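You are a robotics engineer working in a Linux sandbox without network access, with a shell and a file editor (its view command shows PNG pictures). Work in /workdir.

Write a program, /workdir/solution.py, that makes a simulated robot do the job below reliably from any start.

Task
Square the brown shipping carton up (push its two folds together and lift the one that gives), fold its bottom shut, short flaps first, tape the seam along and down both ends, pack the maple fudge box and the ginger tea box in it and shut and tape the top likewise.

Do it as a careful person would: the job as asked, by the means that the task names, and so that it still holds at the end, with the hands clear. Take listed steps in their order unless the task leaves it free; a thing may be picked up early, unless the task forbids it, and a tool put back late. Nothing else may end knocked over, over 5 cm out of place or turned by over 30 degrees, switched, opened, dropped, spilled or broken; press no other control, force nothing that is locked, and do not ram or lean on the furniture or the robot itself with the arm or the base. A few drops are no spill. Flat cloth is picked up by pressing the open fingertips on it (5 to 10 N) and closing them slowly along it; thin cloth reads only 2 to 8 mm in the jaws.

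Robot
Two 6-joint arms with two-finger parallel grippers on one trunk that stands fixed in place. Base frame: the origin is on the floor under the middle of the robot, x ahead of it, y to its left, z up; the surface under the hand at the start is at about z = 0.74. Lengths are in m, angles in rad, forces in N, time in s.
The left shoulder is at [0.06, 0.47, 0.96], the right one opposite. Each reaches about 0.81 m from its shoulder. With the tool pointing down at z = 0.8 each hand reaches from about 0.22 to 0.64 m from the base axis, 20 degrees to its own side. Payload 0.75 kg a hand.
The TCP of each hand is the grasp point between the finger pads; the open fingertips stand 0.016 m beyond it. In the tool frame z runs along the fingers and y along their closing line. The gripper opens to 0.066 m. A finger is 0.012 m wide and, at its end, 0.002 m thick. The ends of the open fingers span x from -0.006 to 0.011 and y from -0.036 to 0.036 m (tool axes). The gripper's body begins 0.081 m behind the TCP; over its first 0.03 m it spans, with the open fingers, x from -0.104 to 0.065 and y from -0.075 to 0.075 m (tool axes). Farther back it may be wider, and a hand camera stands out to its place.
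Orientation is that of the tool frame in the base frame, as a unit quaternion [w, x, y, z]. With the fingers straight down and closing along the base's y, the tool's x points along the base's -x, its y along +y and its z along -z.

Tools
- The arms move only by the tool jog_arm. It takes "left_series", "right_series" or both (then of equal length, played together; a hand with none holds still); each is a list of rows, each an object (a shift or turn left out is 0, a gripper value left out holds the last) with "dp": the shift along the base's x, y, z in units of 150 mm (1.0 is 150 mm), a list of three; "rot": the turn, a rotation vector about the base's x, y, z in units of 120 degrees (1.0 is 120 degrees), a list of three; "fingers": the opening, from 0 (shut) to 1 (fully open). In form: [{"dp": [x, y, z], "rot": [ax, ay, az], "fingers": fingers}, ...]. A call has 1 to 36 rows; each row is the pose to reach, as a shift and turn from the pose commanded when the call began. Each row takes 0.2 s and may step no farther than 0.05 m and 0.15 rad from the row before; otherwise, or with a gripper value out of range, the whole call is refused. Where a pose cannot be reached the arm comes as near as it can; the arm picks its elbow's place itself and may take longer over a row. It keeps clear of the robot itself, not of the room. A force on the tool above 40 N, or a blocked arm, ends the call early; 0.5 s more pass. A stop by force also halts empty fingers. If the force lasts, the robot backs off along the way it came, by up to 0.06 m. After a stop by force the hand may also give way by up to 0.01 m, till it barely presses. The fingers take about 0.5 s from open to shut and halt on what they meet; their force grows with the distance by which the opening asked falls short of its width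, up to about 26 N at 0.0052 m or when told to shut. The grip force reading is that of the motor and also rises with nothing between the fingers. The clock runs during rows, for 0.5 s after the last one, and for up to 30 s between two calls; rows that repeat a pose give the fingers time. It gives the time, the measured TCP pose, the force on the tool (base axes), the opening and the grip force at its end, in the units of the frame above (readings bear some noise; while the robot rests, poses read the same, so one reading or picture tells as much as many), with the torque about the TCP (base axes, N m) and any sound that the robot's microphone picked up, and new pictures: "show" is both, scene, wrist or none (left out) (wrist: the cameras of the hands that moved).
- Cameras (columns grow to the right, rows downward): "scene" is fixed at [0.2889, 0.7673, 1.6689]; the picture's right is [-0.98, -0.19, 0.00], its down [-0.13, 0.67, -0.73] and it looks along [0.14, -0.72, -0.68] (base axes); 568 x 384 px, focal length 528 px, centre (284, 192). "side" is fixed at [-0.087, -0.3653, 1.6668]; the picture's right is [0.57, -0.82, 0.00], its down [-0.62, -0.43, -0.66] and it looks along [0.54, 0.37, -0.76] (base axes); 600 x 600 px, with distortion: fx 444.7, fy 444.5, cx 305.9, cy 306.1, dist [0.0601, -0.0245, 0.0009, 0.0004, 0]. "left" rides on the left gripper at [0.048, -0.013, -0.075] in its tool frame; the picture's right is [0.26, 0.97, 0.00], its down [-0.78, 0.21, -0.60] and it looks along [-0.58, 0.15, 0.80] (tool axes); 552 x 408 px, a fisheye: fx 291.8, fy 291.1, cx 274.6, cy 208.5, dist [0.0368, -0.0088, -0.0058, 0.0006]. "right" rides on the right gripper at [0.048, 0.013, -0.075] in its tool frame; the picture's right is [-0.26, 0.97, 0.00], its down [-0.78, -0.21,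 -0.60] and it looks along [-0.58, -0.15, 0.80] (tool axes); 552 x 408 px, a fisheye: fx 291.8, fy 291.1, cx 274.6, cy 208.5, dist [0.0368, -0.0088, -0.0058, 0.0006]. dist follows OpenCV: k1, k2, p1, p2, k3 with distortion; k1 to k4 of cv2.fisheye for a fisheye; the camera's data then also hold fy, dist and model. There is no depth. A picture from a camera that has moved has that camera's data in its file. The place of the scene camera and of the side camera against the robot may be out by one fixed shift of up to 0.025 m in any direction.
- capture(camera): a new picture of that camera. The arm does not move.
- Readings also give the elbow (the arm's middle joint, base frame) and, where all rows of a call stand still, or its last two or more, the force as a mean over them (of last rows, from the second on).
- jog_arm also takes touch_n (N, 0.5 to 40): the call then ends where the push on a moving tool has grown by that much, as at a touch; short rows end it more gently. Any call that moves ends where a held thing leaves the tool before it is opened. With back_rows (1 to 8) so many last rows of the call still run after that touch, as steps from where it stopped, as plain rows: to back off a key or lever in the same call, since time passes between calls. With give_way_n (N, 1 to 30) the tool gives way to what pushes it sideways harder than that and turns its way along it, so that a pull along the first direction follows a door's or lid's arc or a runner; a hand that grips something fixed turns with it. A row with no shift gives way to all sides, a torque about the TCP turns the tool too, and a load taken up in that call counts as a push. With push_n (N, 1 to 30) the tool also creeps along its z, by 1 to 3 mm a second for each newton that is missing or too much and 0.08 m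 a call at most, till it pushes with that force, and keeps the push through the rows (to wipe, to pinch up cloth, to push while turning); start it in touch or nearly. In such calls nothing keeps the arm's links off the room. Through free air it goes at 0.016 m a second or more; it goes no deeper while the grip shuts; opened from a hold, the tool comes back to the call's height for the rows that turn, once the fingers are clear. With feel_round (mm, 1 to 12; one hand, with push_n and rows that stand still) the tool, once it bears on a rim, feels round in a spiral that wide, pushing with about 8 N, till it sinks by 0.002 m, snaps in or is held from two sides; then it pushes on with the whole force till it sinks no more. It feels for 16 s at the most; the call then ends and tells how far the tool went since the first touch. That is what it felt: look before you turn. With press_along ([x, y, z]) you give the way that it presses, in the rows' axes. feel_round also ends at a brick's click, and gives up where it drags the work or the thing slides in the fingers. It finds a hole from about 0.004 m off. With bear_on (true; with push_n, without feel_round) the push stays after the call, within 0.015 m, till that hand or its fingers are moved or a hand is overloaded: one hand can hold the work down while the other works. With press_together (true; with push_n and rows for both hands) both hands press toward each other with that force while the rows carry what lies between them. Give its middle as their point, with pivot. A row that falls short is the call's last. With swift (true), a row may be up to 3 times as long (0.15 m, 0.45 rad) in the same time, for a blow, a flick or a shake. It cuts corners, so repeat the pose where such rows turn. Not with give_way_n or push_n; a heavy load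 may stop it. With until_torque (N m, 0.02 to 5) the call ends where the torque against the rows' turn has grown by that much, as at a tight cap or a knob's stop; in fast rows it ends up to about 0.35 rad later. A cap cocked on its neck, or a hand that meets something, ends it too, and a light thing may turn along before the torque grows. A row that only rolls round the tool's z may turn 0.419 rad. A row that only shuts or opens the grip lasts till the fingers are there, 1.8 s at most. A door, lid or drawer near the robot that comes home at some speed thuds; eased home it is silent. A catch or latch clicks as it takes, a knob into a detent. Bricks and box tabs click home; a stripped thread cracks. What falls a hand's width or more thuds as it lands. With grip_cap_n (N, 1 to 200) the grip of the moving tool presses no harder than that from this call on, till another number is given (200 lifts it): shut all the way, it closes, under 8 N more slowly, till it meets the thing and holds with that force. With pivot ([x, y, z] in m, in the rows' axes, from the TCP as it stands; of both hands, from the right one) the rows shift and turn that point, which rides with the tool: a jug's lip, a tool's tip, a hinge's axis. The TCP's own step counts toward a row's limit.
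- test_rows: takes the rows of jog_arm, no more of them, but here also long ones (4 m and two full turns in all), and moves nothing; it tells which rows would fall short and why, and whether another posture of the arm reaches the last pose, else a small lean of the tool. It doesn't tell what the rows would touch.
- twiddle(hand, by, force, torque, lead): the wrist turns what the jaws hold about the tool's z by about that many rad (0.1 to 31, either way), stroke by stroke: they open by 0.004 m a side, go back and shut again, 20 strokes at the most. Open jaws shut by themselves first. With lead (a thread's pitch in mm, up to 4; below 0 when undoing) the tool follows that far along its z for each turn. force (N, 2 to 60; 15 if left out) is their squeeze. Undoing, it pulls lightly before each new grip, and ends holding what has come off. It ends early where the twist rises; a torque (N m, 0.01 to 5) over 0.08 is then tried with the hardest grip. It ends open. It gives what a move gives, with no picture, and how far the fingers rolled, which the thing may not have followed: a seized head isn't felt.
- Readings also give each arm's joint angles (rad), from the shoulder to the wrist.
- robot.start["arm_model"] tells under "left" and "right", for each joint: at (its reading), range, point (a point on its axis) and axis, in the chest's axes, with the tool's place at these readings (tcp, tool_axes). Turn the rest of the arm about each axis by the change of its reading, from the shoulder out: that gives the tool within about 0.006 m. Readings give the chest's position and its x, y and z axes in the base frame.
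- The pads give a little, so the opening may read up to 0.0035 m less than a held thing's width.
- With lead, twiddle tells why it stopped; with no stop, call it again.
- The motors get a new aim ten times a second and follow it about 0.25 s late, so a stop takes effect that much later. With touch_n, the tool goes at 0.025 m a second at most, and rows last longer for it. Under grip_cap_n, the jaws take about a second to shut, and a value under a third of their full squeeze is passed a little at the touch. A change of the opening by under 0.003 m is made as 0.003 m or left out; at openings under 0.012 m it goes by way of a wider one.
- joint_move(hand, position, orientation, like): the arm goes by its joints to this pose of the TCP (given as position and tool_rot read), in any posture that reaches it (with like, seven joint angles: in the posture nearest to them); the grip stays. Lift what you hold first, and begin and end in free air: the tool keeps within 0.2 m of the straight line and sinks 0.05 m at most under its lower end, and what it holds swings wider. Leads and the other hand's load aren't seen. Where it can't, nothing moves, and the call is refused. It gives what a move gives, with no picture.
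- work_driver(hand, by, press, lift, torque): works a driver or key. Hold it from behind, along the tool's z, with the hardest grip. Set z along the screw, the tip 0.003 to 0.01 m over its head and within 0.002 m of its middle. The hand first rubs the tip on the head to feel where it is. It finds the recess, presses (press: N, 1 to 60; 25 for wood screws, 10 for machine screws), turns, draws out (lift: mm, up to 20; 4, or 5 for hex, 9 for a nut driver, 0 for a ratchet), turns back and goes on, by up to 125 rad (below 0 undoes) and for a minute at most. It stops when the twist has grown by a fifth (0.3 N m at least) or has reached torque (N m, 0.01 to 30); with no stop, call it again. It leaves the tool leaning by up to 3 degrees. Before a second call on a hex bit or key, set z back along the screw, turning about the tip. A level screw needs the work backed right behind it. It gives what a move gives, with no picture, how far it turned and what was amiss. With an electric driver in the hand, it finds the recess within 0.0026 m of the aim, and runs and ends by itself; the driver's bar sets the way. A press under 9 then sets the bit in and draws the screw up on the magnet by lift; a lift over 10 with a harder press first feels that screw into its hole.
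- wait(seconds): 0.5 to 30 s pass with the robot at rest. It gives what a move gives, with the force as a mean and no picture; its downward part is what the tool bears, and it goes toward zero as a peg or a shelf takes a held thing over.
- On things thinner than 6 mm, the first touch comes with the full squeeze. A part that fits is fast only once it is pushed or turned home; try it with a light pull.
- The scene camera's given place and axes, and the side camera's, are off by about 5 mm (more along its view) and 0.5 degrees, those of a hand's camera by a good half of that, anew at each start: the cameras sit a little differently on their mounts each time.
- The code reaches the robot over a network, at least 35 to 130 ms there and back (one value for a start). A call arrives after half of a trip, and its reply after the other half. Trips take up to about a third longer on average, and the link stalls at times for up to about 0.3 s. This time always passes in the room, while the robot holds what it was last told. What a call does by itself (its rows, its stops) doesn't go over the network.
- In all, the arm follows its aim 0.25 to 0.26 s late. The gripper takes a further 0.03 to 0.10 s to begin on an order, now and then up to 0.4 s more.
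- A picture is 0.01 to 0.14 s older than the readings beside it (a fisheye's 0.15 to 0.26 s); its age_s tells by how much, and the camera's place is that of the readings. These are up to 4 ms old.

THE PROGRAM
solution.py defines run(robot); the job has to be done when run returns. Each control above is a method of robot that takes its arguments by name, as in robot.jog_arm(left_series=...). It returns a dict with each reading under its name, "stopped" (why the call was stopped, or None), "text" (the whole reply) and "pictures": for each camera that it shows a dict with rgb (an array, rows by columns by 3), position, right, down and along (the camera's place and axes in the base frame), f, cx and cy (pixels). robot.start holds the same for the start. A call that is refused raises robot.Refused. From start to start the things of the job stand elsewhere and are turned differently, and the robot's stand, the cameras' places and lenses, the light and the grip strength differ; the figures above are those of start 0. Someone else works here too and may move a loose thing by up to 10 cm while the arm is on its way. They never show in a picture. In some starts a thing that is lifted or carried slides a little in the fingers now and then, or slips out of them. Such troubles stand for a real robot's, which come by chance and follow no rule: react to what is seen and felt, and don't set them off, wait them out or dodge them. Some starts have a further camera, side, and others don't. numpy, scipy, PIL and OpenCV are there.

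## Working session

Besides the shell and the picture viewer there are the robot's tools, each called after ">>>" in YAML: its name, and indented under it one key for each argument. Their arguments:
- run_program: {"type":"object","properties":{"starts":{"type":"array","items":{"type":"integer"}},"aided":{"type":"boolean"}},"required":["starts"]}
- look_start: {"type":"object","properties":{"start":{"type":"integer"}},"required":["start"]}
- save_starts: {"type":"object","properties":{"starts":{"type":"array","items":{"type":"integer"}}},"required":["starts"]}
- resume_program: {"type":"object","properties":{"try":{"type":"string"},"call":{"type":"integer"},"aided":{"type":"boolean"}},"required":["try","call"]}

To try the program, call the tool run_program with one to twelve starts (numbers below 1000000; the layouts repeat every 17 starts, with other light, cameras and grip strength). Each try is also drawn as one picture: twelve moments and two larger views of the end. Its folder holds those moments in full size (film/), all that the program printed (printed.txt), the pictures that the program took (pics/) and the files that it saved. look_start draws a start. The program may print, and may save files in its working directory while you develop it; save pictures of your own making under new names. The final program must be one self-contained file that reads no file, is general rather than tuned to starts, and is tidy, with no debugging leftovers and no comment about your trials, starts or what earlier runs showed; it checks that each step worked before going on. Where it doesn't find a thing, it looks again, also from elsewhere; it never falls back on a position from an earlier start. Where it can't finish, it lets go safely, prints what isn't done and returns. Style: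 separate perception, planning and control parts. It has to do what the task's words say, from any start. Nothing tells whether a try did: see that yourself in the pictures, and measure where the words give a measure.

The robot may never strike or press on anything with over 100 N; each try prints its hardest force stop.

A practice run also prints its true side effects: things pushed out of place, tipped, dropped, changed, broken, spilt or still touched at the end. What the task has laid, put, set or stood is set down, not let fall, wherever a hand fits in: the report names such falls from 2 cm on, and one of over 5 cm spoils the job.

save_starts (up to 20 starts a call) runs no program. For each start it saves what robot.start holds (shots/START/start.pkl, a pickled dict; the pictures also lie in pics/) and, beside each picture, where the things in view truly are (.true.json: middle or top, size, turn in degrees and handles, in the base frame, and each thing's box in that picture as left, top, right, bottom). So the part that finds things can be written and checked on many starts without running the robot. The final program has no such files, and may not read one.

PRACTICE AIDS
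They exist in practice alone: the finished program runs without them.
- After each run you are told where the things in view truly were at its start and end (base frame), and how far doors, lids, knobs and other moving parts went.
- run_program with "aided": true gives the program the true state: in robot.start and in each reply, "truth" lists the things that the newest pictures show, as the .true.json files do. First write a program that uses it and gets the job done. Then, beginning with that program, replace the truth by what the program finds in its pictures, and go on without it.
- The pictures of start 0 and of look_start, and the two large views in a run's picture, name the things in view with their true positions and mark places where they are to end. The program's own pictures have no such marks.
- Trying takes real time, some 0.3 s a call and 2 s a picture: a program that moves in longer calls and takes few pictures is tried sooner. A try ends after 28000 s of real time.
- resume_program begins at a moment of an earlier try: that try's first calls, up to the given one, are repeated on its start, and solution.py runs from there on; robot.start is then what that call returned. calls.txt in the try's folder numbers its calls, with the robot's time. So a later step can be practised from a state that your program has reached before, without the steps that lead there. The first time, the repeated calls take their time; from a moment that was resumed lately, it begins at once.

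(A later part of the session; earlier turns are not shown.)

```bash
cd /workdir; sed -n 331,600p src/d_plan.py
```

```text
    return [Way(gun.world(centre + 0.02 * R[:, 0]) + 0.004 * Z, frame(-Z, along), 0, ZERO) for along in (gun.u, -gun.u)]


def plan_by_handle(gun, shape, path):
    """Take the handle in the way that suits the wrist on `path(grip)`, follow that and let go."""
    def leant_off_carton(way):
        return within_reach('right', way.turned(way.p, X, np.interp(WORK.y - way.p[1], (0.14, 0.22), (20, 0))))

    paths = [[leant_off_carton(way) for way in path(grip)] for grip in handle_grips(gun, shape)]
    ways = max(paths, key=lambda ways: posture('right', ways, 0)[1])
    loose, above = ways[-1].opened(0.8), Way(ways[-1].p + 0.16 * Z, frame(-Z, ways[-1].R[:, 0]), 0.8)
    return dict(hover=Leg(right=[ways[0].opened(1).backed(0.06)], settle=2),
                grasp=Leg(right=[ways[0].opened(1)] + ways[:1] * 5, step=0.012),
                move=Leg(right=ways, step=0.012),
                leave=Leg(right=[loose] * 4 + [loose.backed(0.07), above], step=0.015))


def plan_slide_gun(gun, shape, goal):
    """Slide a gun out from the carton's side and on to the goal, and turn it there as far as the wrist goes."""
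    there = goal._replace(yaw=gun.yaw)
    route = gun, gun._replace(y=goal.y), there, there.moved(0, 0, np.clip(wrap(goal.yaw - gun.yaw), -125, 125))
    return plan_by_handle(gun, shape, lambda grip: [way for start, end in zip(route, route[1:])
                                                    for way in carrying(carried(grip, gun, start), start, end)])


def plan_topple_gun(gun, shape):
    """Tip a gun that stands on edge over onto its plate."""
    plate = gun.R @ -shape.blocks[0].R[:, 2]
    pivot, axis = gun.p + 0.024 * plate, np.cross(Z, plate)
    return plan_by_handle(gun, shape, lambda grip: [grip.turned(pivot, axis, angle) for angle in range(0, 56, 11)])


def plan_draw_gun(gun, shape):
    """Press on the roll of a gun that is too far off to be grasped, and draw it nearer."""
    top = gun.at(0, 0, 0.109) if shape in GUNS_ON_EDGE else gun.at(0.03, 0, 0.053)
    out = unit((top - SHOULDER['right']) * (1, 1, 0))
    R = within_reach('right', tip_at(top + 0.02 * out, frame(-Z, -out))).R
    return plan_stroke('right', tip_at(top, R, 0.4, ZERO), 8 * Z, -0.15 * out)


def plan_flip_gun(gun):
    """Raise an upturned gun by its butt until it hangs, turn it round and lay it on its other side."""
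    grasp, nose = Way(gun.at(-0.134, 0.017, 0.024), frame(between(50, gun.u, -Z), -Z), 0, ZERO), gun.at(0.15, 0, 0.003)

    def pose(angle, roll):
        way = grasp.turned(nose, gun.v, angle).shifted(np.interp(angle, (55, 70), (0, 0.03)) * Z)
        way = way.turned(way.p, gun.v, -min(angle, 50)).loaded(-np.interp(angle, (0, 10, 55, 70), (0, 2, 2, 4.5)) * Z)
        return way.turned(way.p, way.R[:, 2], roll)

    arc, laid = range(0, 91, 10), pose(1, 180).opened(0.8)
    return dict(hover=Leg(right=[grasp.opened(1).backed(0.06)], settle=2),
                grasp=Leg(right=[grasp.opened(1)] + [grasp] * 5, step=0.012),
                lift=Leg(right=[pose(angle, 0) for angle in arc], step=0.014),
                turn=Leg(right=[pose(90, 90), pose(90, 180)]),
                lay=Leg(right=[pose(angle, 180) for angle in arc[:0:-1]] + [laid.opened(0)], step=0.012),
                leave=Leg(right=[laid] * 4 + [laid.backed(0.06)], step=0.02))


def plan_fetch_gun(gun, shape, home):
    """The next thing to do for a gun that is astray."""
    flipping, toppling = Place(0.43, -0.45, 60), Place(np.clip(home.x, 0.42, 0.48), -0.47, -10)
    goal = {GUN: home, GUN_UPTURNED: flipping}.get(shape, toppling)
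    if reach('right', handle_grips(gun, shape)[0]) > 0.635:
        return plan_draw_gun(gun, shape)
    if shape is GUN or not gun.near(goal, 0.035, 15):
        return plan_slide_gun(gun, shape, goal)
    return plan_flip_gun(gun) if shape is GUN_UPTURNED else plan_topple_gun(gun, shape)


def plan_close_seam(carton, height):
    """The open left hand wedges both long flaps down at the seam's near end."""
    R = frame(between(50, carton.u, -Z), -Z)

    def press(z, grip, force):
        return tip_at(carton.at(-0.075, 0, height + LID + z), R, grip, force * Z, x=0.005)

    down = press(0.001, 0.45, 13)
    return dict(hover=Leg([press(0.07, 1, 0)], settle=1),
                press=Leg([press(0.045, 1, 0), press(0.02, 1, 8), press(0.008, 0.8, 11), down], step=0.006),
                leave=Leg([down.shifted(d).loaded() for d in (ZERO, 0.04 * Z, 0.04 * Z, 0.05 * Z + 0.2 * carton.v)],
                          step=0.015))


def plan_steady(carton, height):
    """The left hand holds the carton down beside the taped seam."""
    R = frame(between(45, between(20, -carton.v, carton.u), -Z), Z)
    touch = tip_at(carton.at(0.03, 0.04, height + LID), R, 1, ZERO, x=-0.002)
    return dict(hover=Leg([touch.shifted(0.05 * Z + 0.12 * carton.v), touch.shifted(0.05 * Z),
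                           touch.shifted(0.015 * Z)], settle=1),
                press=Leg([touch, touch.loaded(10 * Z)], step=0.004),
                leave=Leg([touch, touch.shifted(0.05 * Z), touch.shifted(0.05 * Z + 0.1 * carton.v)]))


def plan_tape(carton, height, grasp):
    """Roll one strip up the far wall, along the seam toward the robot and down the near wall."""
    d = -carton.u
    wedge = plan_close_seam(carton, height)['press'].left[-1]
    steady = plan_steady(carton, height)['press'].left[-1]

    def roller(x, z, lean, force=ZERO, pry=0):
        return gun_pose(grasp, carton.at(END + 0.002 - x, 0, height + LID + z), d, lean, force, pry)

    def leg(*right, left=(), step=0.004, turn=0.05, settle=0):
        return Leg(left, right, step, turn, settle)

    far, far_pry, near, near_pry = 13, 20, 61, -18
    tail, low, aside = -0.047, CARRIED - height - LID, -0.14 * carton.v
    return dict(
        bring=leg(roller(-0.005, low, 35).shifted(1.2 * aside), roller(-0.03, tail, far).shifted(aside),
                  step=0.026, turn=0.1),
        behind=leg(roller(-0.032, tail, far).shifted(aside / 2), roller(-0.023, tail, far), step=0.015, settle=2),
        far_press=leg(roller(-0.012, tail, far, -3 * d), roller(-0.012, tail, far, -6 * d, far_pry),
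                      left=[wedge, wedge.loaded(13 * Z + 3 * d)], step=0.003),
        far_wall=leg(roller(-0.012, -0.007, far, -6 * d, far_pry)),
        far_ease=leg(roller(-0.012, -0.007, far, -2.5 * d), left=[wedge]),
        far_edge=leg(roller(-0.012, 0.027, far, -1.5 * d), roller(0.016, 0.025, far), roller(0.016, 0.012, far, 6 * Z),
                     roller(0.03, 0.012, 10, 7 * Z)),
        first_half=leg(roller(0.1, 0.012, 3, 7 * Z), step=0.005),
        second_half=leg(roller(0.18, 0.012, 25, 7 * Z), roller(0.21, 0.012, 40, 7 * Z), step=0.008, turn=0.1),
        near_edge=leg(roller(0.222, 0.012, 42, 7 * Z), roller(0.24, 0.012, 45, 6 * Z),
                      roller(0.25, -0.002, 52, Z), roller(0.243, -0.015, near, d), turn=0.1),
        near_press=leg(roller(0.24, -0.015, near, 2 * d), roller(0.24, -0.015, near, 6 * d, near_pry),
                       left=[steady.loaded(10 * Z - 2 * d)]),
        near_wall=leg(roller(0.24, tail, near, 6 * d, near_pry)),
        near_ease=leg(roller(0.243, tail + 0.003, near - 5), left=[steady]),
        tear=leg(roller(0.26, -0.05, 25), roller(0.29, -0.05, 10), roller(0.29, 0.06, 10), step=0.015, turn=0.1),
        leave=leg(roller(0.17, 0.04, 10).shifted(aside), roller(0.08, low, 20).shifted(1.6 * aside), step=0.02))


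def plan_abandon_strip(pose, carton, height, grasp):
    """The leg that takes the gun far enough off the carton to tear the tape, from any pose along the strip."""
    clear = gun_pose(grasp, carton.at(0, -0.2, height + LID + 0.085), -carton.u, 10)
    return Leg(right=[pose.shifted(0.09 * Z).loaded(-GUN_WEIGHT * Z), clear], step=0.015)


def plan_turn_over(carton, goal):
    """Squeeze the long walls between both open hands, lift, roll half a turn and set the carton down."""
    start, top, end = carton.at(0, 0, ON_FLAPS + 0.002), carton.at(0, 0, 0.21), goal.at(0, 0, ON_BOTTOM - 0.002)

    def hand(side, middle, roll, pitch=0, gap=0.0, force=7):
        out = side * carton.v
        R = rot(side * carton.u * rad(pitch)) @ rot(-carton.v * rad(roll)) @ frame(-out, Z)
        return tip_at(middle + (SIDE + BOARD / 2 + gap) * out, R, 1, force * out, x=TIP[0] - pitch / 4000)

    def leg(*stages, **pace):
        return Leg([hand(1, *stage) for stage in stages], [hand(-1, *stage) for stage in stages], **pace)

    return dict(hover=leg((start, 0, 0, 0.04, 0), settle=2),
                squeeze=leg((start, 0, 0, 0, 0), (start, 0), step=0.006),
                lift=leg((start + 0.03 * Z, 0), (top, 0), step=0.01),
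                roll=leg((top, 90), (top, 180)),
                lower=leg((end + 0.06 * Z, 180), step=0.01),
                land=leg((end - 0.002 * Z, 180, 20), (end, 180, 20, 0, 0), step=0.005),
                leave=leg((end, 180, 20, 0.02, 0), (end + 0.18 * Z, 180, 30, 0.04, 0), step=0.02))


def plan_by_flap(hand, path):
    """Pinch an upright flap at the path's first pose, and move the carton by it."""
    def leg(*ways, **pace):
        return Leg(**{hand: ways}, **pace)

    return dict(hover=leg(path[0].opened(0.6).shifted(0.05 * Z), settle=1),
                pinch=leg(path[0].opened(0.6), *path[:1] * 4, step=0.012),
                move=leg(*path, step=0.012),
                leave=leg(*[path[-1].opened(0.5).shifted(z * Z) for z in (0, 0, 0, 0.05)], step=0.012))


def plan_swing(carton, height, goal):
    """Slide the open carton round by the long flap on its right."""
    pinch = Way(carton.at(0, -SIDE, height + 0.12), frame(-Z, -carton.u), 0)
    return plan_by_flap('right', carrying(pinch, carton, goal))


def plan_tilt(carton):
    """Tilt the open carton by the long flap on its left, so that what lies in it slides to the other side."""
    pinch = Way(carton.at(-0.03, SIDE, ON_BOTTOM + 0.118), frame(between(65, carton.u, -Z), -carton.u), 0)
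    return plan_by_flap('left', [pinch.turned(carton.at(0, -SIDE), carton.u, angle)
                                 for angle in (0, 15, 30, 45, 45, 45, 30, 15, 0)])


def plan_push_aside(carton, distance):
    """Push the packed carton to the right, low on its wall, with both fingertips."""
    touch = tip_at(carton.at(0, SIDE + BOARD / 2, 0.04), frame(between(40, -carton.v, -Z), -Z), 1, ZERO, x=-0.001)
    return plan_stroke('left', touch, 2 * carton.v, -distance * carton.v)


def plan_right_box(box, shape):
    """Press a toppled box near the top edge on its own y side, and draw it up over the edge below."""
    _, wide, high = 2 * shape.blocks[0].half
    out, pivot = box.v, box.at(0, wide / 2, 0.003)

    def at(tilt, lean, press=0, pull=0):
        point = pivot + high * between(tilt, Z, out) - 0.011 * between(tilt, out, -Z)
        R = within_reach('left', tip_at(point, frame(-between(lean, Z, out), out))).R
        return tip_at(point, R, 0.7, press * Z - pull * out, x=0)

    free = within_reach('left', at(80, 30).shifted(0.02 * out + 0.015 * Z))
    return dict(hover=Leg([at(0, -8).opened(1).shifted(0.05 * Z)], settle=2),
                press=Leg([at(0, -8), at(0, -8, 6)], step=0.008),
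                tip=Leg([at(0, -8, 6, 2.5), at(12, -3, 6, 1), at(25, 8, 5), at(40, 20, 3.5, -1), at(55, 28, 2.5, -1),
                         at(70, 30), free], step=0.002, turn=0.04),
                leave=Leg([within_reach('left', free.shifted(0.08 * Z))], step=0.015))


def righting_place(box, tray, other):
    """The toppled box's place with its y axis toward the side that has more room."""
    def room(place):
        landing = np.array([place.at(x, 0.085) for x in (-0.06, 0, 0.06)])
        off_other = (abs(other.local(landing))[:, :2] - (0.068, 0.026)).max(1).min()
        inside_rim = (TRAY.blocks[0].half - abs(tray.local(landing)))[:, :2].min()
        return 2 * min(off_other, 0.06) + min(inside_rim, 0)

    return max(box, box.moved(0, 0, 180), key=room)


def free_side(box, shape, carton):
    """The side of the carton (1 or -1) that a box in it leaves free, or 0 if it lies across the middle."""
    corners = shape.blocks[0].half * grid((-1, 1), (-1, 1), 0)
    across = carton.local(box.world(corners))[:, 1]
    return int(across.max() < 0.007) - int(across.min() > -0.007)


def plan_take_box(box, shape):
    """Take a box by its top."""
    box = facing(box, -45)
    grasp = Way(box.at(0, 0, 2 * shape.blocks[0].half[2] + 0.008), frame(-Z, -box.u), 0)
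    return dict(hover=Leg([grasp.opened(1).shifted(0.05 * Z)], settle=2),
                lower=Leg([grasp.opened(1)], step=0.012, settle=1),
                grasp=Leg([grasp] * 7),
                lift=Leg([grasp.shifted(0.015 * Z)] * 2, step=0.008))


def plan_return_box(box, shape, home):
    """Stand a box that has got astray back in its place on the tray."""
    take = plan_take_box(box, shape)
    grasp, stood = take['grasp'].left[0], plan_take_box(home, shape)['grasp'].left[0]
    return dict(take, carry=Leg([grasp.shifted(0.09 * Z)], step=0.024),
                enter=Leg([stood.shifted(0.09 * Z)], settle=1),
                stand=Leg([stood], step=0.008),
                leave=Leg([stood.opened(1)] * 4 + [stood.opened(1).shifted(0.06 * Z)], step=0.015))


def plan_pack(box, shape, carton, side):
    """Stand a box beside a long wall of the carton, the hand leaning away from that wall's flap."""
    take, (_, wide, tall) = plan_take_box(box, shape), 2 * shape.blocks[0].half
    grasp, floor = take['grasp'].left[0], carton.at(0, side * 0.032, 2 * BOARD)
    stood = Way(floor + (tall + 0.004) * Z, frame(-Z, -carton.u), 0)
    stood = stood.turned(floor - side * 0.025 * carton.v, side * carton.u, 10)
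    over = stood.turned(stood.p, -carton.v, 20).shifted(0.23 * Z - 0.01 * carton.u)
    released = stood.shifted(0.002 * Z).opened((wide + 0.008) / OPENING)
    return dict(take, carry=Leg([grasp.shifted(0.09 * Z), within_reach('left', grasp.shifted(0.225 * Z)), over],
                                step=0.024),
                enter=Leg([stood.turned(stood.p, -carton.v, 12).shifted(0.1 * Z)], step=0.018, settle=1),
                stand=Leg([stood.shifted(0.002 * Z)], step=0.008),
                leave=Leg([released] * 4 + [within_reach('left', released.shifted(0.135 * Z))], step=0.015))


def plan_put_back(plan, pose):
    """The leg that takes a box from this pose back to where the plan found it."""
    grasp = plan['grasp'].left[0]
    above = within_reach('left', grasp.shifted(0.225 * Z))
    clear = within_reach('left', pose.shifted((above.p - pose.p) * Z))
    return Leg([clear, above, grasp.shifted(0.09 * Z), grasp], step=0.012)
```

```bash
cd /workdir; cat dev/x_gun.py; cat dev/b.sh; cat dev/gs.sh; cat src/z_dev.py
```

```text
# practice only: let the gun fall on purpose to exercise the recoveries
_steps=Job.steps
def drop_steps(self):
    rig=self.rig; rnd=np.random.default_rng(int(abs(rig.left.reading.p[0])*1e6))
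    def once(f):
        done=[]
        def g():
            if not done: f(); done.append(1)
        return g
    def gdrop():
        gun=self.gun; tp=plan_tape(self.carton.place,ON_FLAPS,GUN_GRASP); self.fetch_gun()
        lo=plan_tape(self.carton.place,rnd.choice([ON_FLAPS,ON_BOTTOM]),GUN_GRASP)
        plan=self.approach(gun,lambda:plan_take_gun(gun.place),tp); rig.follow(plan['grasp'],plan['slide'],plan['lift'])
        back=rnd.random()<.3
        path=[rig.right.aim]+list(plan['hang'].right)+(list(lo['leave'].right[::-1]) if back else list(lo['bring'].right)+[lo['behind'].right[0]])
        s=rnd.uniform(.3,len(path)-1.3); i=int(s); a,b,t=path[i],path[i+1],s-i; say('   DROP at %.2f'%s,'back'*back)
        try: rig.follow(Leg(right=path[1:i+1]+[a.toward(b,t)]+[a.toward(b,t+.05*j).opened(.45) for j in range(4)]))
        except Setback as e: say('   drop',str(e)[:60])
        self.held['right']=(gun,lambda:0); self.let_go()
    o=_steps(self)[:6]
    for i in range(4): o+=[('gdrop',once(gdrop)),('gfix',self.fetch_gun)]
    return o+[('tape',self.tape)]
Job.steps=drop_steps
#!/bin/bash
# b.sh LAST [try call] : practice build (env SNAP="leg leg" = legs after which fixed cameras are captured)
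cd /workdir/src; R=None; [ -n "$2" ] && R="('$2',$3)"
( cat [a-f]_*.py z_dev.py $EXTRA; echo "ATTEMPTS=${ATT:-3}; LAST=$1; RESUME=$R; SNAP='$SNAP'.split(); FINE='$FINE'.split()" ) > ../solution.py; python3 -m py_compile ../solution.py && echo built $(date +%T)
#!/bin/bash
# gs.sh RUNDIR : gun digest
sed -n '/STEP 6/,$p' /workdir/runs/$1/log.txt | grep -E "DROP|red|SETBACK|FAIL|grasp|move|push|Error|stopped" | sed -E 's/  see  //; s/ red 0\.[0-9]+//; s/Setback while trying to //; s/ C\(.*//; s/[][]|'"'"'//g; s/^ +//' | cut -c1-${2:-90} | tr '\n' ';' | sed 's/DROP/\nDROP/g'; echo


# ---------------- practice harness (not part of the final program) ----------------
import pickle, time, sys, traceback, copy
_log=open('log.txt','w')
def say(*a): _log.write(' '.join(map(str,a))+'\n'); _log.flush()
ii=lambda v:'('+','.join(str(int(round(x))) for x in v)+')'
mm=lambda v:ii(1000*np.asarray(v))
class Spy:
    def __init__(s,r): s.__dict__.update(r=r,n=0,T={},fresh=set(),t=0,start=r.start,Refused=r.Refused,pics=open('views.pkl','wb'),npic=0,job=None)
    def __getattr__(s,k):
        def g(**kw):
            r=getattr(s.r,k)(**kw); s.n+=1; s.t=r.get('time',s.t)
            if k in('jog_arm','joint_move'): s.fresh=set()
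            for t in r.get('truth') or []: nm=t['name'].replace('brown shipping carton ',''); s.T[nm]=t; s.fresh.add(nm)
            if k=='capture' and kw['camera'] in SHOULDER:
                h=kw['camera']; p=dict(r['pictures'][h]); p['rgb']=cv2.imencode('.png',p['rgb'])[1]
                pickle.dump((s.n,h,(lambda a:(tuple(a.reading),a.q,a.gap))(s.job.rig.arms[h]),p,s.job.rig.arms[h].calibration.values,dict(s.T)),s.pics); s.pics.flush()
            ex=[l for l in r['text'].split('\n') if not l.startswith(('left_','right_','chest','time','right joints','left joints','stops so far'))]
            if ex and k!='capture': say('    !',s.n,' | '.join(ex)[:160])
            s.last=r; return r
        return g
def plain(o):
    if isinstance(o,Place): return ('P',tuple(o))
    if isinstance(o,Way): return ('W',tuple(o))
    if isinstance(o,Block): return ('B',tuple(o))
    if isinstance(o,Form): return ('F',tuple(o))
    for k in('FLAT','TRAY','FUDGE','TEA','GUN','LEAFLET','GUN_UPTURNED','TEA_TOPPLED','FUDGE_TOPPLED',*['GUNS_ON_EDGE[%d]'%i for i in range(len(GUNS_ON_EDGE))]):
        if o is eval(k): return ('G',k)
    if isinstance(o,(Thing,Shape,Arm,Calibration)): return ('O',type(o).__name__,{k:plain(v) for k,v in o.__dict__.items()})
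    if isinstance(o,(list,tuple)): return ('L',[plain(v) for v in o])
    return ('V',o)
def unplain(o):
    if o[0]=='O': x=object.__new__(globals()[o[1]]); x.__dict__.update({k:unplain(v) for k,v in o[2].items()}); return x
    return {'P':lambda v:Place(*v),'W':lambda v:Way(*v),'B':lambda v:Block(*v),'F':lambda v:Form(*v),'G':eval,'L':lambda v:[unplain(i) for i in v],'V':lambda v:v}[o[0]](o[1])
def cstate(S):
    T=S.T
    try:
        o=(vec(*T['front bottom flap']['pivot'])+T['front top flap']['pivot'])/2; u=vec(*T['back wall']['pivot'])-T['left wall']['pivot']; f=lambda k:T[k]['now'] if k in T else -99
        old=sum(k not in S.fresh for k in('front bottom flap','front top flap','back wall','left wall'))
        S.prev,last=S.__dict__.get('cur'),None; S.cur='C%s az%.0f w%d b%s t%s%s'%(mm((o+T['back wall']['centre'])/2),azimuth(u),f('left wall'),*[ii([f(k+e) for k in('left','right','front','back')]) for e in(' bottom flap',' top flap')],'?' if old>2 else ''); return '' if S.cur.strip('?')==(S.prev or '').strip('?') else S.cur.replace('(0,0,0,0)','')
    except KeyError: return ''
def spy_on(S):
    names={}; G=globals()
    def named(f):
        def g(*a):
            r=f(*a)
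            for p in([r] if isinstance(r,dict) else []):
                for k,l in p.items(): names[id(l)]=(k,l)
            return r
        return g
    for k in [k for k in G if k.startswith('plan_')]: G[k]=named(G[k])
    fo=Rig.follow
    def follow(self,*legs,**kw):
        t=''
        for l in legs:
            nm=S.leg=names.get(id(l),('',))[0]
            try: t+=fo(self,l,**kw)
            finally:
                if nm:
                    if nm in SNAP: S.capture(camera='scene'); S.capture(camera='side') if 'side' in S.start['pictures'] else 0
                    g=S.T.get('red tape gun'); a=self.right; sl=''
                    if g and 'red tape gun' in S.fresh and 'right' in S.job.held and a.gap>.018:
                        Gm=a.pose.R@GUN_GRASP.R.T; sl='slip'+mm(Gm.T@(vec(*g['centre'])-a.pose.p)+GUN_GRASP.p)+mm(GUN_GRASP.p-S.job.grasp.p)+'%.1f'%deg(rotvec(S.job.seat.R@GUN_GRASP.R.T)[1])
                    if nm!='hover': say('   ',S.n,nm,*['%s%sg%.1f'%(a.hand[0],mm(a.pose.p-a.aim.p),1e3*a.gap) for a,p in zip((self.left,self.right),l) if p],cstate(S),sl,*['F%s%.0f'%(h[0],norm(S.last[h+'_force'])) for h in SHOULDER if norm(S.last.get(h+'_force',0))>35])
        return t
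    jg=Rig._jog; jf=open('joints.pkl','wb')
    def jog(self,arms,rows,**kw):
        k=dict(f.split(':') for f in FINE).get(S.__dict__.get('leg',''))
        if k and len(rows)>int(k):
            t=''
            for i in range(0,len(rows),int(k)):
                t+=jog(self,arms,rows[i:i+int(k)],**kw); say('      .',S.n,i,*['%s%s e%sg%.1f'%(a.hand[0],mm(a.pose.p+a.pose.R@TIP),mm(a.reading.p-a.command.p),1e3*a.gap) for a in arms],cstate(S))
                if S.leg in SNAP: S.capture(camera='scene')
            return t
        t=jg(self,arms,rows,**kw)
        for a in arms: pickle.dump((S.n,S.__dict__.get('leg',''),a.hand,inverse(a.hand,a.command,a.q),a.q,a.travel,a.load,a._give(),a.gap,a.trim,len(rows)),jf)
        jf.flush(); return t
    Rig._jog=jog; Rig.follow=follow; lo=locate; po=posture; ag=agreement; rf=refine
    def loc(views,shape,guess,span,turn):
        s=lo(views,shape,guess,span,turn)
        S.seen.append((s,span))
        if shape.colour=='white': told(s,span)
        return s
    S.seen=[]; fi=Job.search
    def find(self,*a):
        S.seen=[]
        try: return fi(self,*a)
        finally: S.seen and told(*max(S.seen,key=lambda x:x[0].score))
    Job.search=find
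    def told(s,span):
        shape=s.shape; say('  see','w%d'%shape.form.wall if shape.form else '',S.n,shape.colour,'%.2f'%span,mm(s.place[:2]),'%.1f s%.2f'%(s.place.yaw,s.score),cstate(S) if shape.colour=='brown' else ['edge']*(shape in GUNS_ON_EDGE)+['over']*(shape in(GUN_UPTURNED,TEA_TOPPLED,FUDGE_TOPPLED))+[(mm(t['centre']),t['yaw'],t.get('tilt')) for k,t in S.T.items() if dict(green='tray',red='gun',orange='fudge',purple='tea box',white='leaf')[shape.colour] in k])
        return s
    def pos(hand,path,near):
        q,m=po(hand,path,near); r=max(reach(hand,w) for w in path)
        if m<.05 or r>.603: say('  posture',hand,ii(deg(q)),'margin %.2f reach %.3f'%(m,r))
        return q,m
    def ref(views,shape,place):
        p=rf(views,shape,place)
        if sys._getframe(1).f_code.co_name=='still_there': say('   approach',S.n,mm(p.p-place.p)[:-3]+')','%.1f'%(p.yaw-place.yaw),ii([100*ag(v,shape,p) for v in views]))
        return p
    def meas(f):
        def g(views,seen,**a):
            s=f(views,seen,**a); say('   meas',mm(s.place[:2]),'%.1f s%.2f w%d'%(s.place.yaw,s.score,s.shape.form.wall),ii(s.shape.form.flaps)); return s
        return g
    tc=tape_cover
    def tcov(*a): r=tc(*a); 0<r<1 and say('   cover %.2f'%r); return r
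    tl=tail_cover
    def tlcov(*a): r=tl(*a); say('   tail',S.n,'%d %.1f'%(a[3],r)); return r
    G.update(tail_cover=tlcov)
    def prn(t): say('SETBACK',S.n,t); S.capture(camera='scene')
    G.update(measure_walls=meas(measure_walls),measure_flaps=meas(measure_flaps),tape_cover=tcov,print=prn)
    G.update(locate=loc,posture=pos,refine=ref)
def run(robot):
    S=Spy(robot); spy_on(S); job=S.job=Job(S); first=0; out=open('state.pkl','wb')
    if RESUME:
        f=open('/workdir/runs/%s/state.pkl'%RESUME[0],'rb')
        while S.n<RESUME[1]: S.n,first,st,arms,S.T=pickle.load(f)
        job.__dict__.update({k:unplain(v) for k,v in st.items()})
        for h in arms: job.rig.arms[h].__dict__.update(unplain(arms[h]).__dict__); job.rig.arms[h].read(robot.start)
    for i,(name,step) in list(enumerate(job.steps()))[first:]:
        pickle.dump((S.n,i,{k:plain(v) for k,v in job.__dict__.items() if k!='rig'},{h:plain(a) for h,a in job.rig.arms.items()},S.T),out); out.flush()
        say('STEP',i,name,'call',S.n,'t %.0f cpu %.0f'%(S.t,time.process_time()))
        if i>LAST: break
        try:
            if not job.attempt(name,step): say('FAIL'); break
        except Exception as e: say('FAIL',traceback.format_exc()[-700:]); S.capture(camera='scene'); break
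        if i==0:
            for a in job.rig.arms.values(): say('  cal',ii(10*deg(a.calibration.joints)),mm(a.calibration.values[6:]))
    say('END t %.0f'%S.t)
```

```bash
cd /workdir; cat src/a_geo.py; cat src/e_ctl.py
```

```text
"""Erect a flat shipping carton, tape its bottom, pack two boxes in it and tape its top.

Parts: geometry, perception (edge models fitted to the hand cameras' pictures),
planning (waypoints from what was seen), control (soft-arm motion) and the job itself.
Lengths are in m and forces in N; angles are in degrees, except joints and rotation vectors.
"""
import re
from collections import namedtuple
from contextlib import suppress

import cv2
import numpy as np
from numpy import degrees as deg, radians as rad
from numpy.linalg import norm
from scipy.optimize import least_squares
from scipy.spatial.transform import Rotation

# =====================================================================================
# Geometry
# =====================================================================================

X, Y, Z = np.eye(3)
ZERO = np.zeros(3)


def vec(*values):
    return np.array(values, float)


def unit(v):
    return np.asarray(v, float) / norm(v)


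def between(angle, u, v):
    """The direction `angle` degrees from u toward v."""
    return u * np.cos(rad(angle)) + v * np.sin(rad(angle))


def heading(angle):
    return between(angle, X, Y)


def azimuth(v):
    return deg(np.arctan2(v[1], v[0]))


def wrap(angle, period=360.0):
    return (angle + period / 2) % period - period / 2


def rot(v):
    return Rotation.from_rotvec(v).as_matrix()


def rotvec(R):
    return Rotation.from_matrix(R).as_rotvec()


def rot_y(a):
    c, s = np.cos(a), np.sin(a)
    return np.array([[c, 0, s], [0, 1, 0], [-s, 0, c]])


def rot_z(a):
    c, s = np.cos(a), np.sin(a)
    return np.array([[c, -s, 0], [s, c, 0], [0, 0, 1]])


def frame(z, x):
    """Axes with the given z and with x as near as possible to the given one."""
    z = unit(z)
    x = unit(x - z * (x @ z))
    return np.c_[x, np.cross(z, x), z]


class Way(namedtuple('Way', 'p R grip load', defaults=(None, None))):
    """A tool pose, with the opening (0..1) and the load expected on the tool; None keeps the last."""

    def shifted(self, d):
        return self._replace(p=self.p + d)

    def turned(self, about, axis, angle):
        Q = rot(axis * rad(angle))
        return self._replace(p=about + Q @ (self.p - about), R=Q @ self.R)

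    def backed(self, distance):
        return self.shifted(-distance * self.R[:, 2])

    def opened(self, grip):
        return self._replace(grip=grip)

    def loaded(self, load=ZERO):
        return self._replace(load=load)

    def toward(self, other, t):
        R = rot(t * rotvec(other.R @ self.R.T)) @ self.R
        return other._replace(p=self.p + t * (other.p - self.p), R=R)

    def distance(self, other, step, turn):
        """How many steps of that length or turn lie between the poses."""
        return max(norm(other.p - self.p) / step, norm(rotvec(other.R @ self.R.T)) / turn)


class Place(namedtuple('Place', 'x y yaw')):
    """Where a thing stands on the table; u is its own x axis and v its y axis."""

    @property
    def p(self):
        return vec(self.x, self.y, TABLE)

    @property
    def R(self):
        return rot_z(rad(self.yaw))

    @property
    def u(self):
        return heading(self.yaw)

    @property
    def v(self):
        return heading(self.yaw + 90)

    def at(self, x, y, z=0.0):
        return self.p + self.R @ vec(x, y, z)

    def world(self, points):
        return points @ self.R.T + self.p

    def local(self, points):
        return (points - self.p) @ self.R

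    def moved(self, x, y, turn=0.0):
        """The place reached by a shift along its own axes and a turn."""
        return Place(*self.at(x, y)[:2], self.yaw + turn)

    def toward(self, other, t):
        return Place(*(np.array(self) + t * (np.array(other) - self)))

    def near(self, other, distance, angle):
        return norm(self.p - other.p) < distance and abs(wrap(self.yaw - other.yaw)) < angle


TABLE = 0.74
SHOULDER = {'left': vec(0.06, 0.47, 0.96), 'right': vec(0.06, -0.47, 0.96)}
SENSE = {'left': -1, 'right': 1}
UPPER_ARM, FOREARM, HAND, OPENING = vec(0.06, 0, 0.3), 0.3, 0.1997, 0.066
Q_MIN = vec(-3.05, -1.81, 0.04, -3.05, -1.83, -3.05)
Q_MAX = vec(3.05, 1.22, 3.1, 3.05, 2.19, 3.05)


def forward(hand, q):
    s = SENSE[hand]
    base, fore = rot_z(s * q[0]), rot_y(q[1] + q[2])
    R = base @ fore @ rot_z(s * q[3]) @ rot_y(q[4]) @ rot_z(s * q[5])
    wrist = base @ (rot_y(q[1]) @ UPPER_ARM + FOREARM * fore[:, 2])
    return Way(SHOULDER[hand] + wrist + HAND * R[:, 2], R)


def reach(hand, way):
    return norm(way.backed(HAND).p - SHOULDER[hand])


def flip_wrist(q):
    return vec(*q[:3], wrap(q[3] + np.pi, 2 * np.pi), -q[4], wrap(q[5] + np.pi, 2 * np.pi))


def inverse(hand, way, near=None):
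    s = SENSE[hand]
    wrist = way.backed(HAND).p - SHOULDER[hand]
    upper = norm(UPPER_ARM)
    d = min(norm(wrist), upper + FOREARM - 0.001)
    swing = np.arctan2(wrist[1], wrist[0])
    elbow = np.arccos((d * d - upper ** 2 - FOREARM ** 2) / (2 * upper * FOREARM))
    lean = (np.arctan2(norm(wrist[:2]), wrist[2])
            - np.arctan2(FOREARM * np.sin(elbow), upper + FOREARM * np.cos(elbow)))
    crank = np.arctan2(UPPER_ARM[0], UPPER_ARM[2])
    M = (rot_z(swing) @ rot_y(lean + elbow)).T @ way.R
    q = vec(s * swing, lean - crank, elbow + crank, s * np.arctan2(M[1, 2], M[0, 2]),
            np.arccos(np.clip(M[2, 2], -1, 1)), s * np.arctan2(M[2, 1], -M[2, 0]))
    return q if near is None else min(q, flip_wrist(q), key=lambda c: norm(c - near))


def within_limits(hand, way, near):
    """The pose with the tool turned as far as it takes to keep the joints off their ends."""
    p, R = forward(hand, np.clip(inverse(hand, way, near), Q_MIN + 0.15, Q_MAX - 0.15))[:2]
    return way._replace(p=p, R=R)


def jacobian(hand, q):
    s = SENSE[hand]
    base = rot_z(s * q[0])
    fore = base @ rot_y(q[1] + q[2])
    twist = fore @ rot_z(s * q[3])
    z = (twist @ rot_y(q[4]))[:, 2]
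    elbow = base @ rot_y(q[1]) @ UPPER_ARM
    wrist = elbow + FOREARM * fore[:, 2]
    axes = np.array([s * Z, base[:, 1], base[:, 1], s * fore[:, 2], twist[:, 1], s * z])
    levers = wrist + HAND * z - np.array([ZERO, ZERO, elbow, wrist, wrist, wrist])
    return np.c_[np.cross(axes, levers), axes].T


def posture(hand, path, near):
    """The joints to begin a path with, and the margin (rad) kept from limits and singularity."""
    options = []
    first = inverse(hand, path[0])
    for q in (first, flip_wrist(first)):
        joints = [q]
        for a, b in zip(path, path[1:]):
            for t in np.linspace(0, 1, int(a.distance(b, 0.02, 0.1)) + 2)[1:]:
                joints.append(inverse(hand, a.toward(b, t), joints[-1]))
        joints = np.array(joints)
        margin = min((joints - Q_MIN).min(), (Q_MAX - joints).min(), abs(joints[:, 4]).min() - 0.1)
        if abs(np.diff(joints, axis=0)).max(initial=0) > 1:
            margin = -1
        options.append((q, margin))
    return max(options, key=lambda o: min(o[1], 0.25) - 0.01 * norm(o[0] - near))


# =====================================================================================
# Control: following plans with soft, lagging arms
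# =====================================================================================

JOINT_STIFFNESS = vec(65, 190, 220, 70, 150, 15)
GENTLE_GRIP, FULL_GRIP = 10, 200


class Setback(Exception):
    """A step did not come out as planned."""


class Refusal(Setback):
    """The robot would not make a move, or not all of it."""


def require(condition, complaint):
    if not condition:
        raise Setback(complaint)


class Arm:
    """One arm's readings and calibration, and the commands that bring its soft joints to a pose."""

    def __init__(self, hand, reply):
        self.hand, self.calibration = hand, Calibration(hand)
        self.trim, self.travel, self.load = ZERO, np.zeros(6), np.zeros(6)
        self.read(reply)
        self.restart()

    def read(self, reply):
        w, x, y, z = reply[self.hand + '_tool_rot']
        self.reading = Way(vec(*reply[self.hand + '_position']), Rotation.from_quat([x, y, z, w]).as_matrix())
        self.q = inverse(self.hand, self.reading, np.delete(reply[self.hand + '_joint angles'], 2))
        self.gap = reply[self.hand + '_finger_gap']

    def restart(self):
        """Go on from where the arm has got to."""
        self.command, self.aim, self.q_aim = self.reading, self.pose, self.q + self.calibration.joints
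        self.load = np.zeros(6)

    @property
    def pose(self):
        return self.calibration.pose(self.q)

    @property
    def error(self):
        return self.pose.p - self.aim.p

    def _give(self):
        """How far the joints stay from their command, from friction, weight and the expected load."""
        q = self.q_aim
        fore = rot_y(q[1] + q[2])
        twist = fore @ rot_z(SENSE[self.hand] * q[3])
        tool = HAND * (twist @ rot_y(q[4]))[:, 2]
        moment = np.cross(tool, -Z)
        upper, lower = (rot_y(q[1]) @ UPPER_ARM)[0], FOREARM * fore[0, 2]
        droop = vec(0, 0, 0, 65 * moment @ fore[:, 2], 22 * moment @ twist[:, 1], 0)
        rising = vec(-1.2, 4.5, 2, -3, -4, -2.5)
        falling = vec(1.2, 70 * upper + 66 * lower + 27 * tool[0], 55 * lower + 4 * tool[0], 3, 4, 2.5)
        friction = (rising + falling + self.travel * (rising - falling)) / 2
        return (droop + friction) / 1000 + jacobian(self.hand, q).T @ self.load / JOINT_STIFFNESS

    def order(self, way, near=None):
        """The pose to command so that the tool arrives at `way`."""
        q = inverse(self.hand, self.calibration.on_arm(way.shifted(self.trim)), self.q_aim if near is None else near)
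        self.travel = np.clip(self.travel + (q - self.q_aim) / 0.002, -1, 1)
        self.q_aim, self.aim = q, way
        return forward(self.hand, q - self.calibration.joints - self._give()).opened(way.grip)

    def row(self, way):
        """A commanded pose as a row of jog_arm."""
        row = dict(dp=((way.p - self.command.p) / 0.15).tolist(),
                   rot=(rotvec(way.R @ self.command.R.T) / rad(120)).tolist())
        return row if way.grip is None else dict(row, fingers=float(way.grip))

    def steps_to(self, way, leg):
        change = 0 if way.load is None else norm(way.load[:3] - self.load[:3]) / 2.01
        return int(np.ceil(max(1, change, self.aim.distance(way, leg.step, leg.turn))))

    def rows_to(self, way, count):
        start, load = self.aim, self.load
        end_load = load if way.load is None else np.pad(way.load, (0, 6 - len(way.load)))
        rows = []
        for t in np.arange(1, count + 1) / count:
            self.load = load + t * (end_load - load)
            rows.append(self.order(start.toward(way, t)))
        return rows


class Rig:
    """Both arms and their cameras."""

    def __init__(self, robot):
        self.robot = robot
        self.arms = {hand: Arm(hand, robot.start) for hand in SHOULDER}
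        self.left, self.right = self.arms['left'], self.arms['right']

    def call(self, tool, **arguments):
        try:
            reply = getattr(self.robot, tool)(**arguments)
        except self.robot.Refused as refusal:
            raise Refusal(f'the robot refused a move ({refusal})') from refusal
        if 'left_position' in reply:
            for arm in self.arms.values():
                arm.read(reply)
        return reply

    def _jog(self, arms, rows, **options):
        """Send rows, each a commanded pose per arm, in as many calls as it takes; returns the replies' text."""
        fine, last = [], [arm.command for arm in arms]
        for row in rows:
            count = int(max(a.distance(b, 0.048, 0.145) for a, b in zip(last, row))) + 1
            fine += [[a.toward(b, (i + 1) / count) for a, b in zip(last, row)] for i in range(count)]
            last = row
        text = ''
        while fine:
            series = {arm.hand + '_series': [] for arm in arms}
            for count, row in enumerate(fine[:36], 1):
                for arm, way in zip(arms, row):
                    series[arm.hand + '_series'].append(arm.row(way))
                if any(arm.command.distance(way, np.inf, 2.0) > 1 for arm, way in zip(arms, row)):
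                    break
            reply = self.call('jog_arm', **series, **options)
            fine, text = fine[count:], text + reply['text'] + '\n'
            for arm, way in zip(arms, row):
                arm.command = way
            if reply['stopped'] or 'out of reach' in reply['text']:
                for arm in arms:
                    arm.restart()
                require(not reply['stopped'], f"a move ended early ({reply['stopped']})")
                raise Refusal('a pose is out of reach')
        return text

    def follow(self, *legs, **options):
        text = ''
        for leg in legs:
            arms, paths = zip(*[(arm, path) for arm, path in zip((self.left, self.right), leg) if path])
            rows = []
            for i in range(max(map(len, paths))):
                ways = [path[min(i, len(path) - 1)] for path in paths]
                count = max(arm.steps_to(way, leg) for arm, way in zip(arms, ways))
                rows += zip(*[arm.rows_to(way, count) for arm, way in zip(arms, ways)])
            text += self._jog(arms, rows, **options)
            for _ in range(leg.settle):
                self._settle(arms)
        return text

    def _settle(self, arms):
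        astray = [arm for arm in arms if norm(arm.error) > 0.0015]
        for arm in astray:
            arm.trim = np.clip(arm.trim - 0.8 * arm.error, -0.015, 0.015)
        if astray:
            self._jog(astray, [[arm.order(arm.aim) for arm in astray]])

    def _nudge(self, arm, height):
        arm.trim = arm.trim + height * Z
        self._jog([arm], [[arm.command.shifted(height * Z)]])

    def skim(self, hand):
        """Raise a fingertip that has stuck on the table until it slides on to its aim."""
        arm = self.arms[hand]
        for _ in range(3):
            if norm(arm.error[:2]) > 0.01:
                self._nudge(arm, 0.0015)

    def unload(self, hand):
        """Raise fingertips just clear of what they have come down on."""
        arm = self.arms[hand]
        self._nudge(arm, np.clip(arm.error[2] + 0.002, 0, 0.008))

    def sink(self, hand):
        """Lower a hand that has stayed above its aim."""
        arm = self.arms[hand]
        if arm.error[2] > 0.002:
            self._nudge(arm, -min(arm.error[2], 0.008))

    def rise(self, *hands):
        """Lift the hands straight out of the work, as far as their joints go."""
        ways = {}
        for arm in map(self.arms.get, hands):
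            way = raised(arm.hand, arm.aim)
            if way.p[2] > arm.aim.p[2] + 0.055:
                ways[arm.hand] = [within_limits(arm.hand, arm.aim.toward(way, t), arm.q_aim) for t in (0.3, 0.6, 1)]
        if ways:
            with suppress(Refusal):
                self.follow(Leg(**ways, step=0.035))

    def withdraw(self, hand):
        """Loosen the fingers, draw them back from whatever they touch and lift the hand."""
        arm = self.arms[hand]
        loose = arm.pose.opened(min(1, (arm.gap + 0.02) / OPENING)).loaded()
        with suppress(Refusal):
            self.follow(Leg(**{hand: [loose] * 4 + [loose.backed(0.04)]}, step=0.012))
        self.rise(hand)

    def _swing(self, arm, path):
        q = posture(arm.hand, path, arm.q)[0]
        arm.trim, arm.load = ZERO, np.zeros(6)
        command = arm.order(path[0].opened(None), q)
        x, y, z, w = Rotation.from_matrix(command.R).as_quat().tolist()
        try:
            reply = self.call('joint_move', hand=arm.hand, position=command.p.tolist(), orientation=[w, x, y, z],
                              like=np.insert(q - arm.calibration.joints, 2, 0).tolist())
            require(not reply['stopped'], f"a move ended early ({reply['stopped']})")
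        except Setback:
            arm.restart()
            raise
        arm.command = command

    def swing_to(self, hand, path):
        """Go by the joints to the path's first pose, in the posture that suits the whole path."""
        arm = self.arms[hand]
        if arm.aim.distance(path[0], 0.002, 0.01) < 1 and len(path) == 1:
            return
        self.rise(hand)
        try:
            self._swing(arm, path)
        except Refusal:
            self._swing(arm, [top_view(hand, SHOULDER[hand] + (0.35, 0, -0.2))])
            self._swing(arm, path)

    def enter(self, plan, *later):
        """Come down from above to the plan's `hover` leg, in postures that suit the later plans too."""
        for hand in SHOULDER:
            if getattr(plan['hover'], hand):
                path = [way for each in (plan, *later) for leg in each.values() for way in getattr(leg, hand)]
                self.swing_to(hand, [raised(hand, path[0])] + path)
        self.follow(plan['hover'])

    def look(self, *hands):
        self.call('wait', seconds=0.5)
        return [View(self.call('capture', camera=hand)['pictures'][hand], self.arms[hand]) for hand in hands]

    def look_from(self, **poses):
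        self.rise(*poses)
        for hand, way in poses.items():
            self.swing_to(hand, [way])
        shut = {hand: [way] * 3 for hand, way in poses.items() if self.arms[hand].gap < 0.064}
        if shut:
            self.follow(Leg(**shut))
        return self.look(*poses)
```

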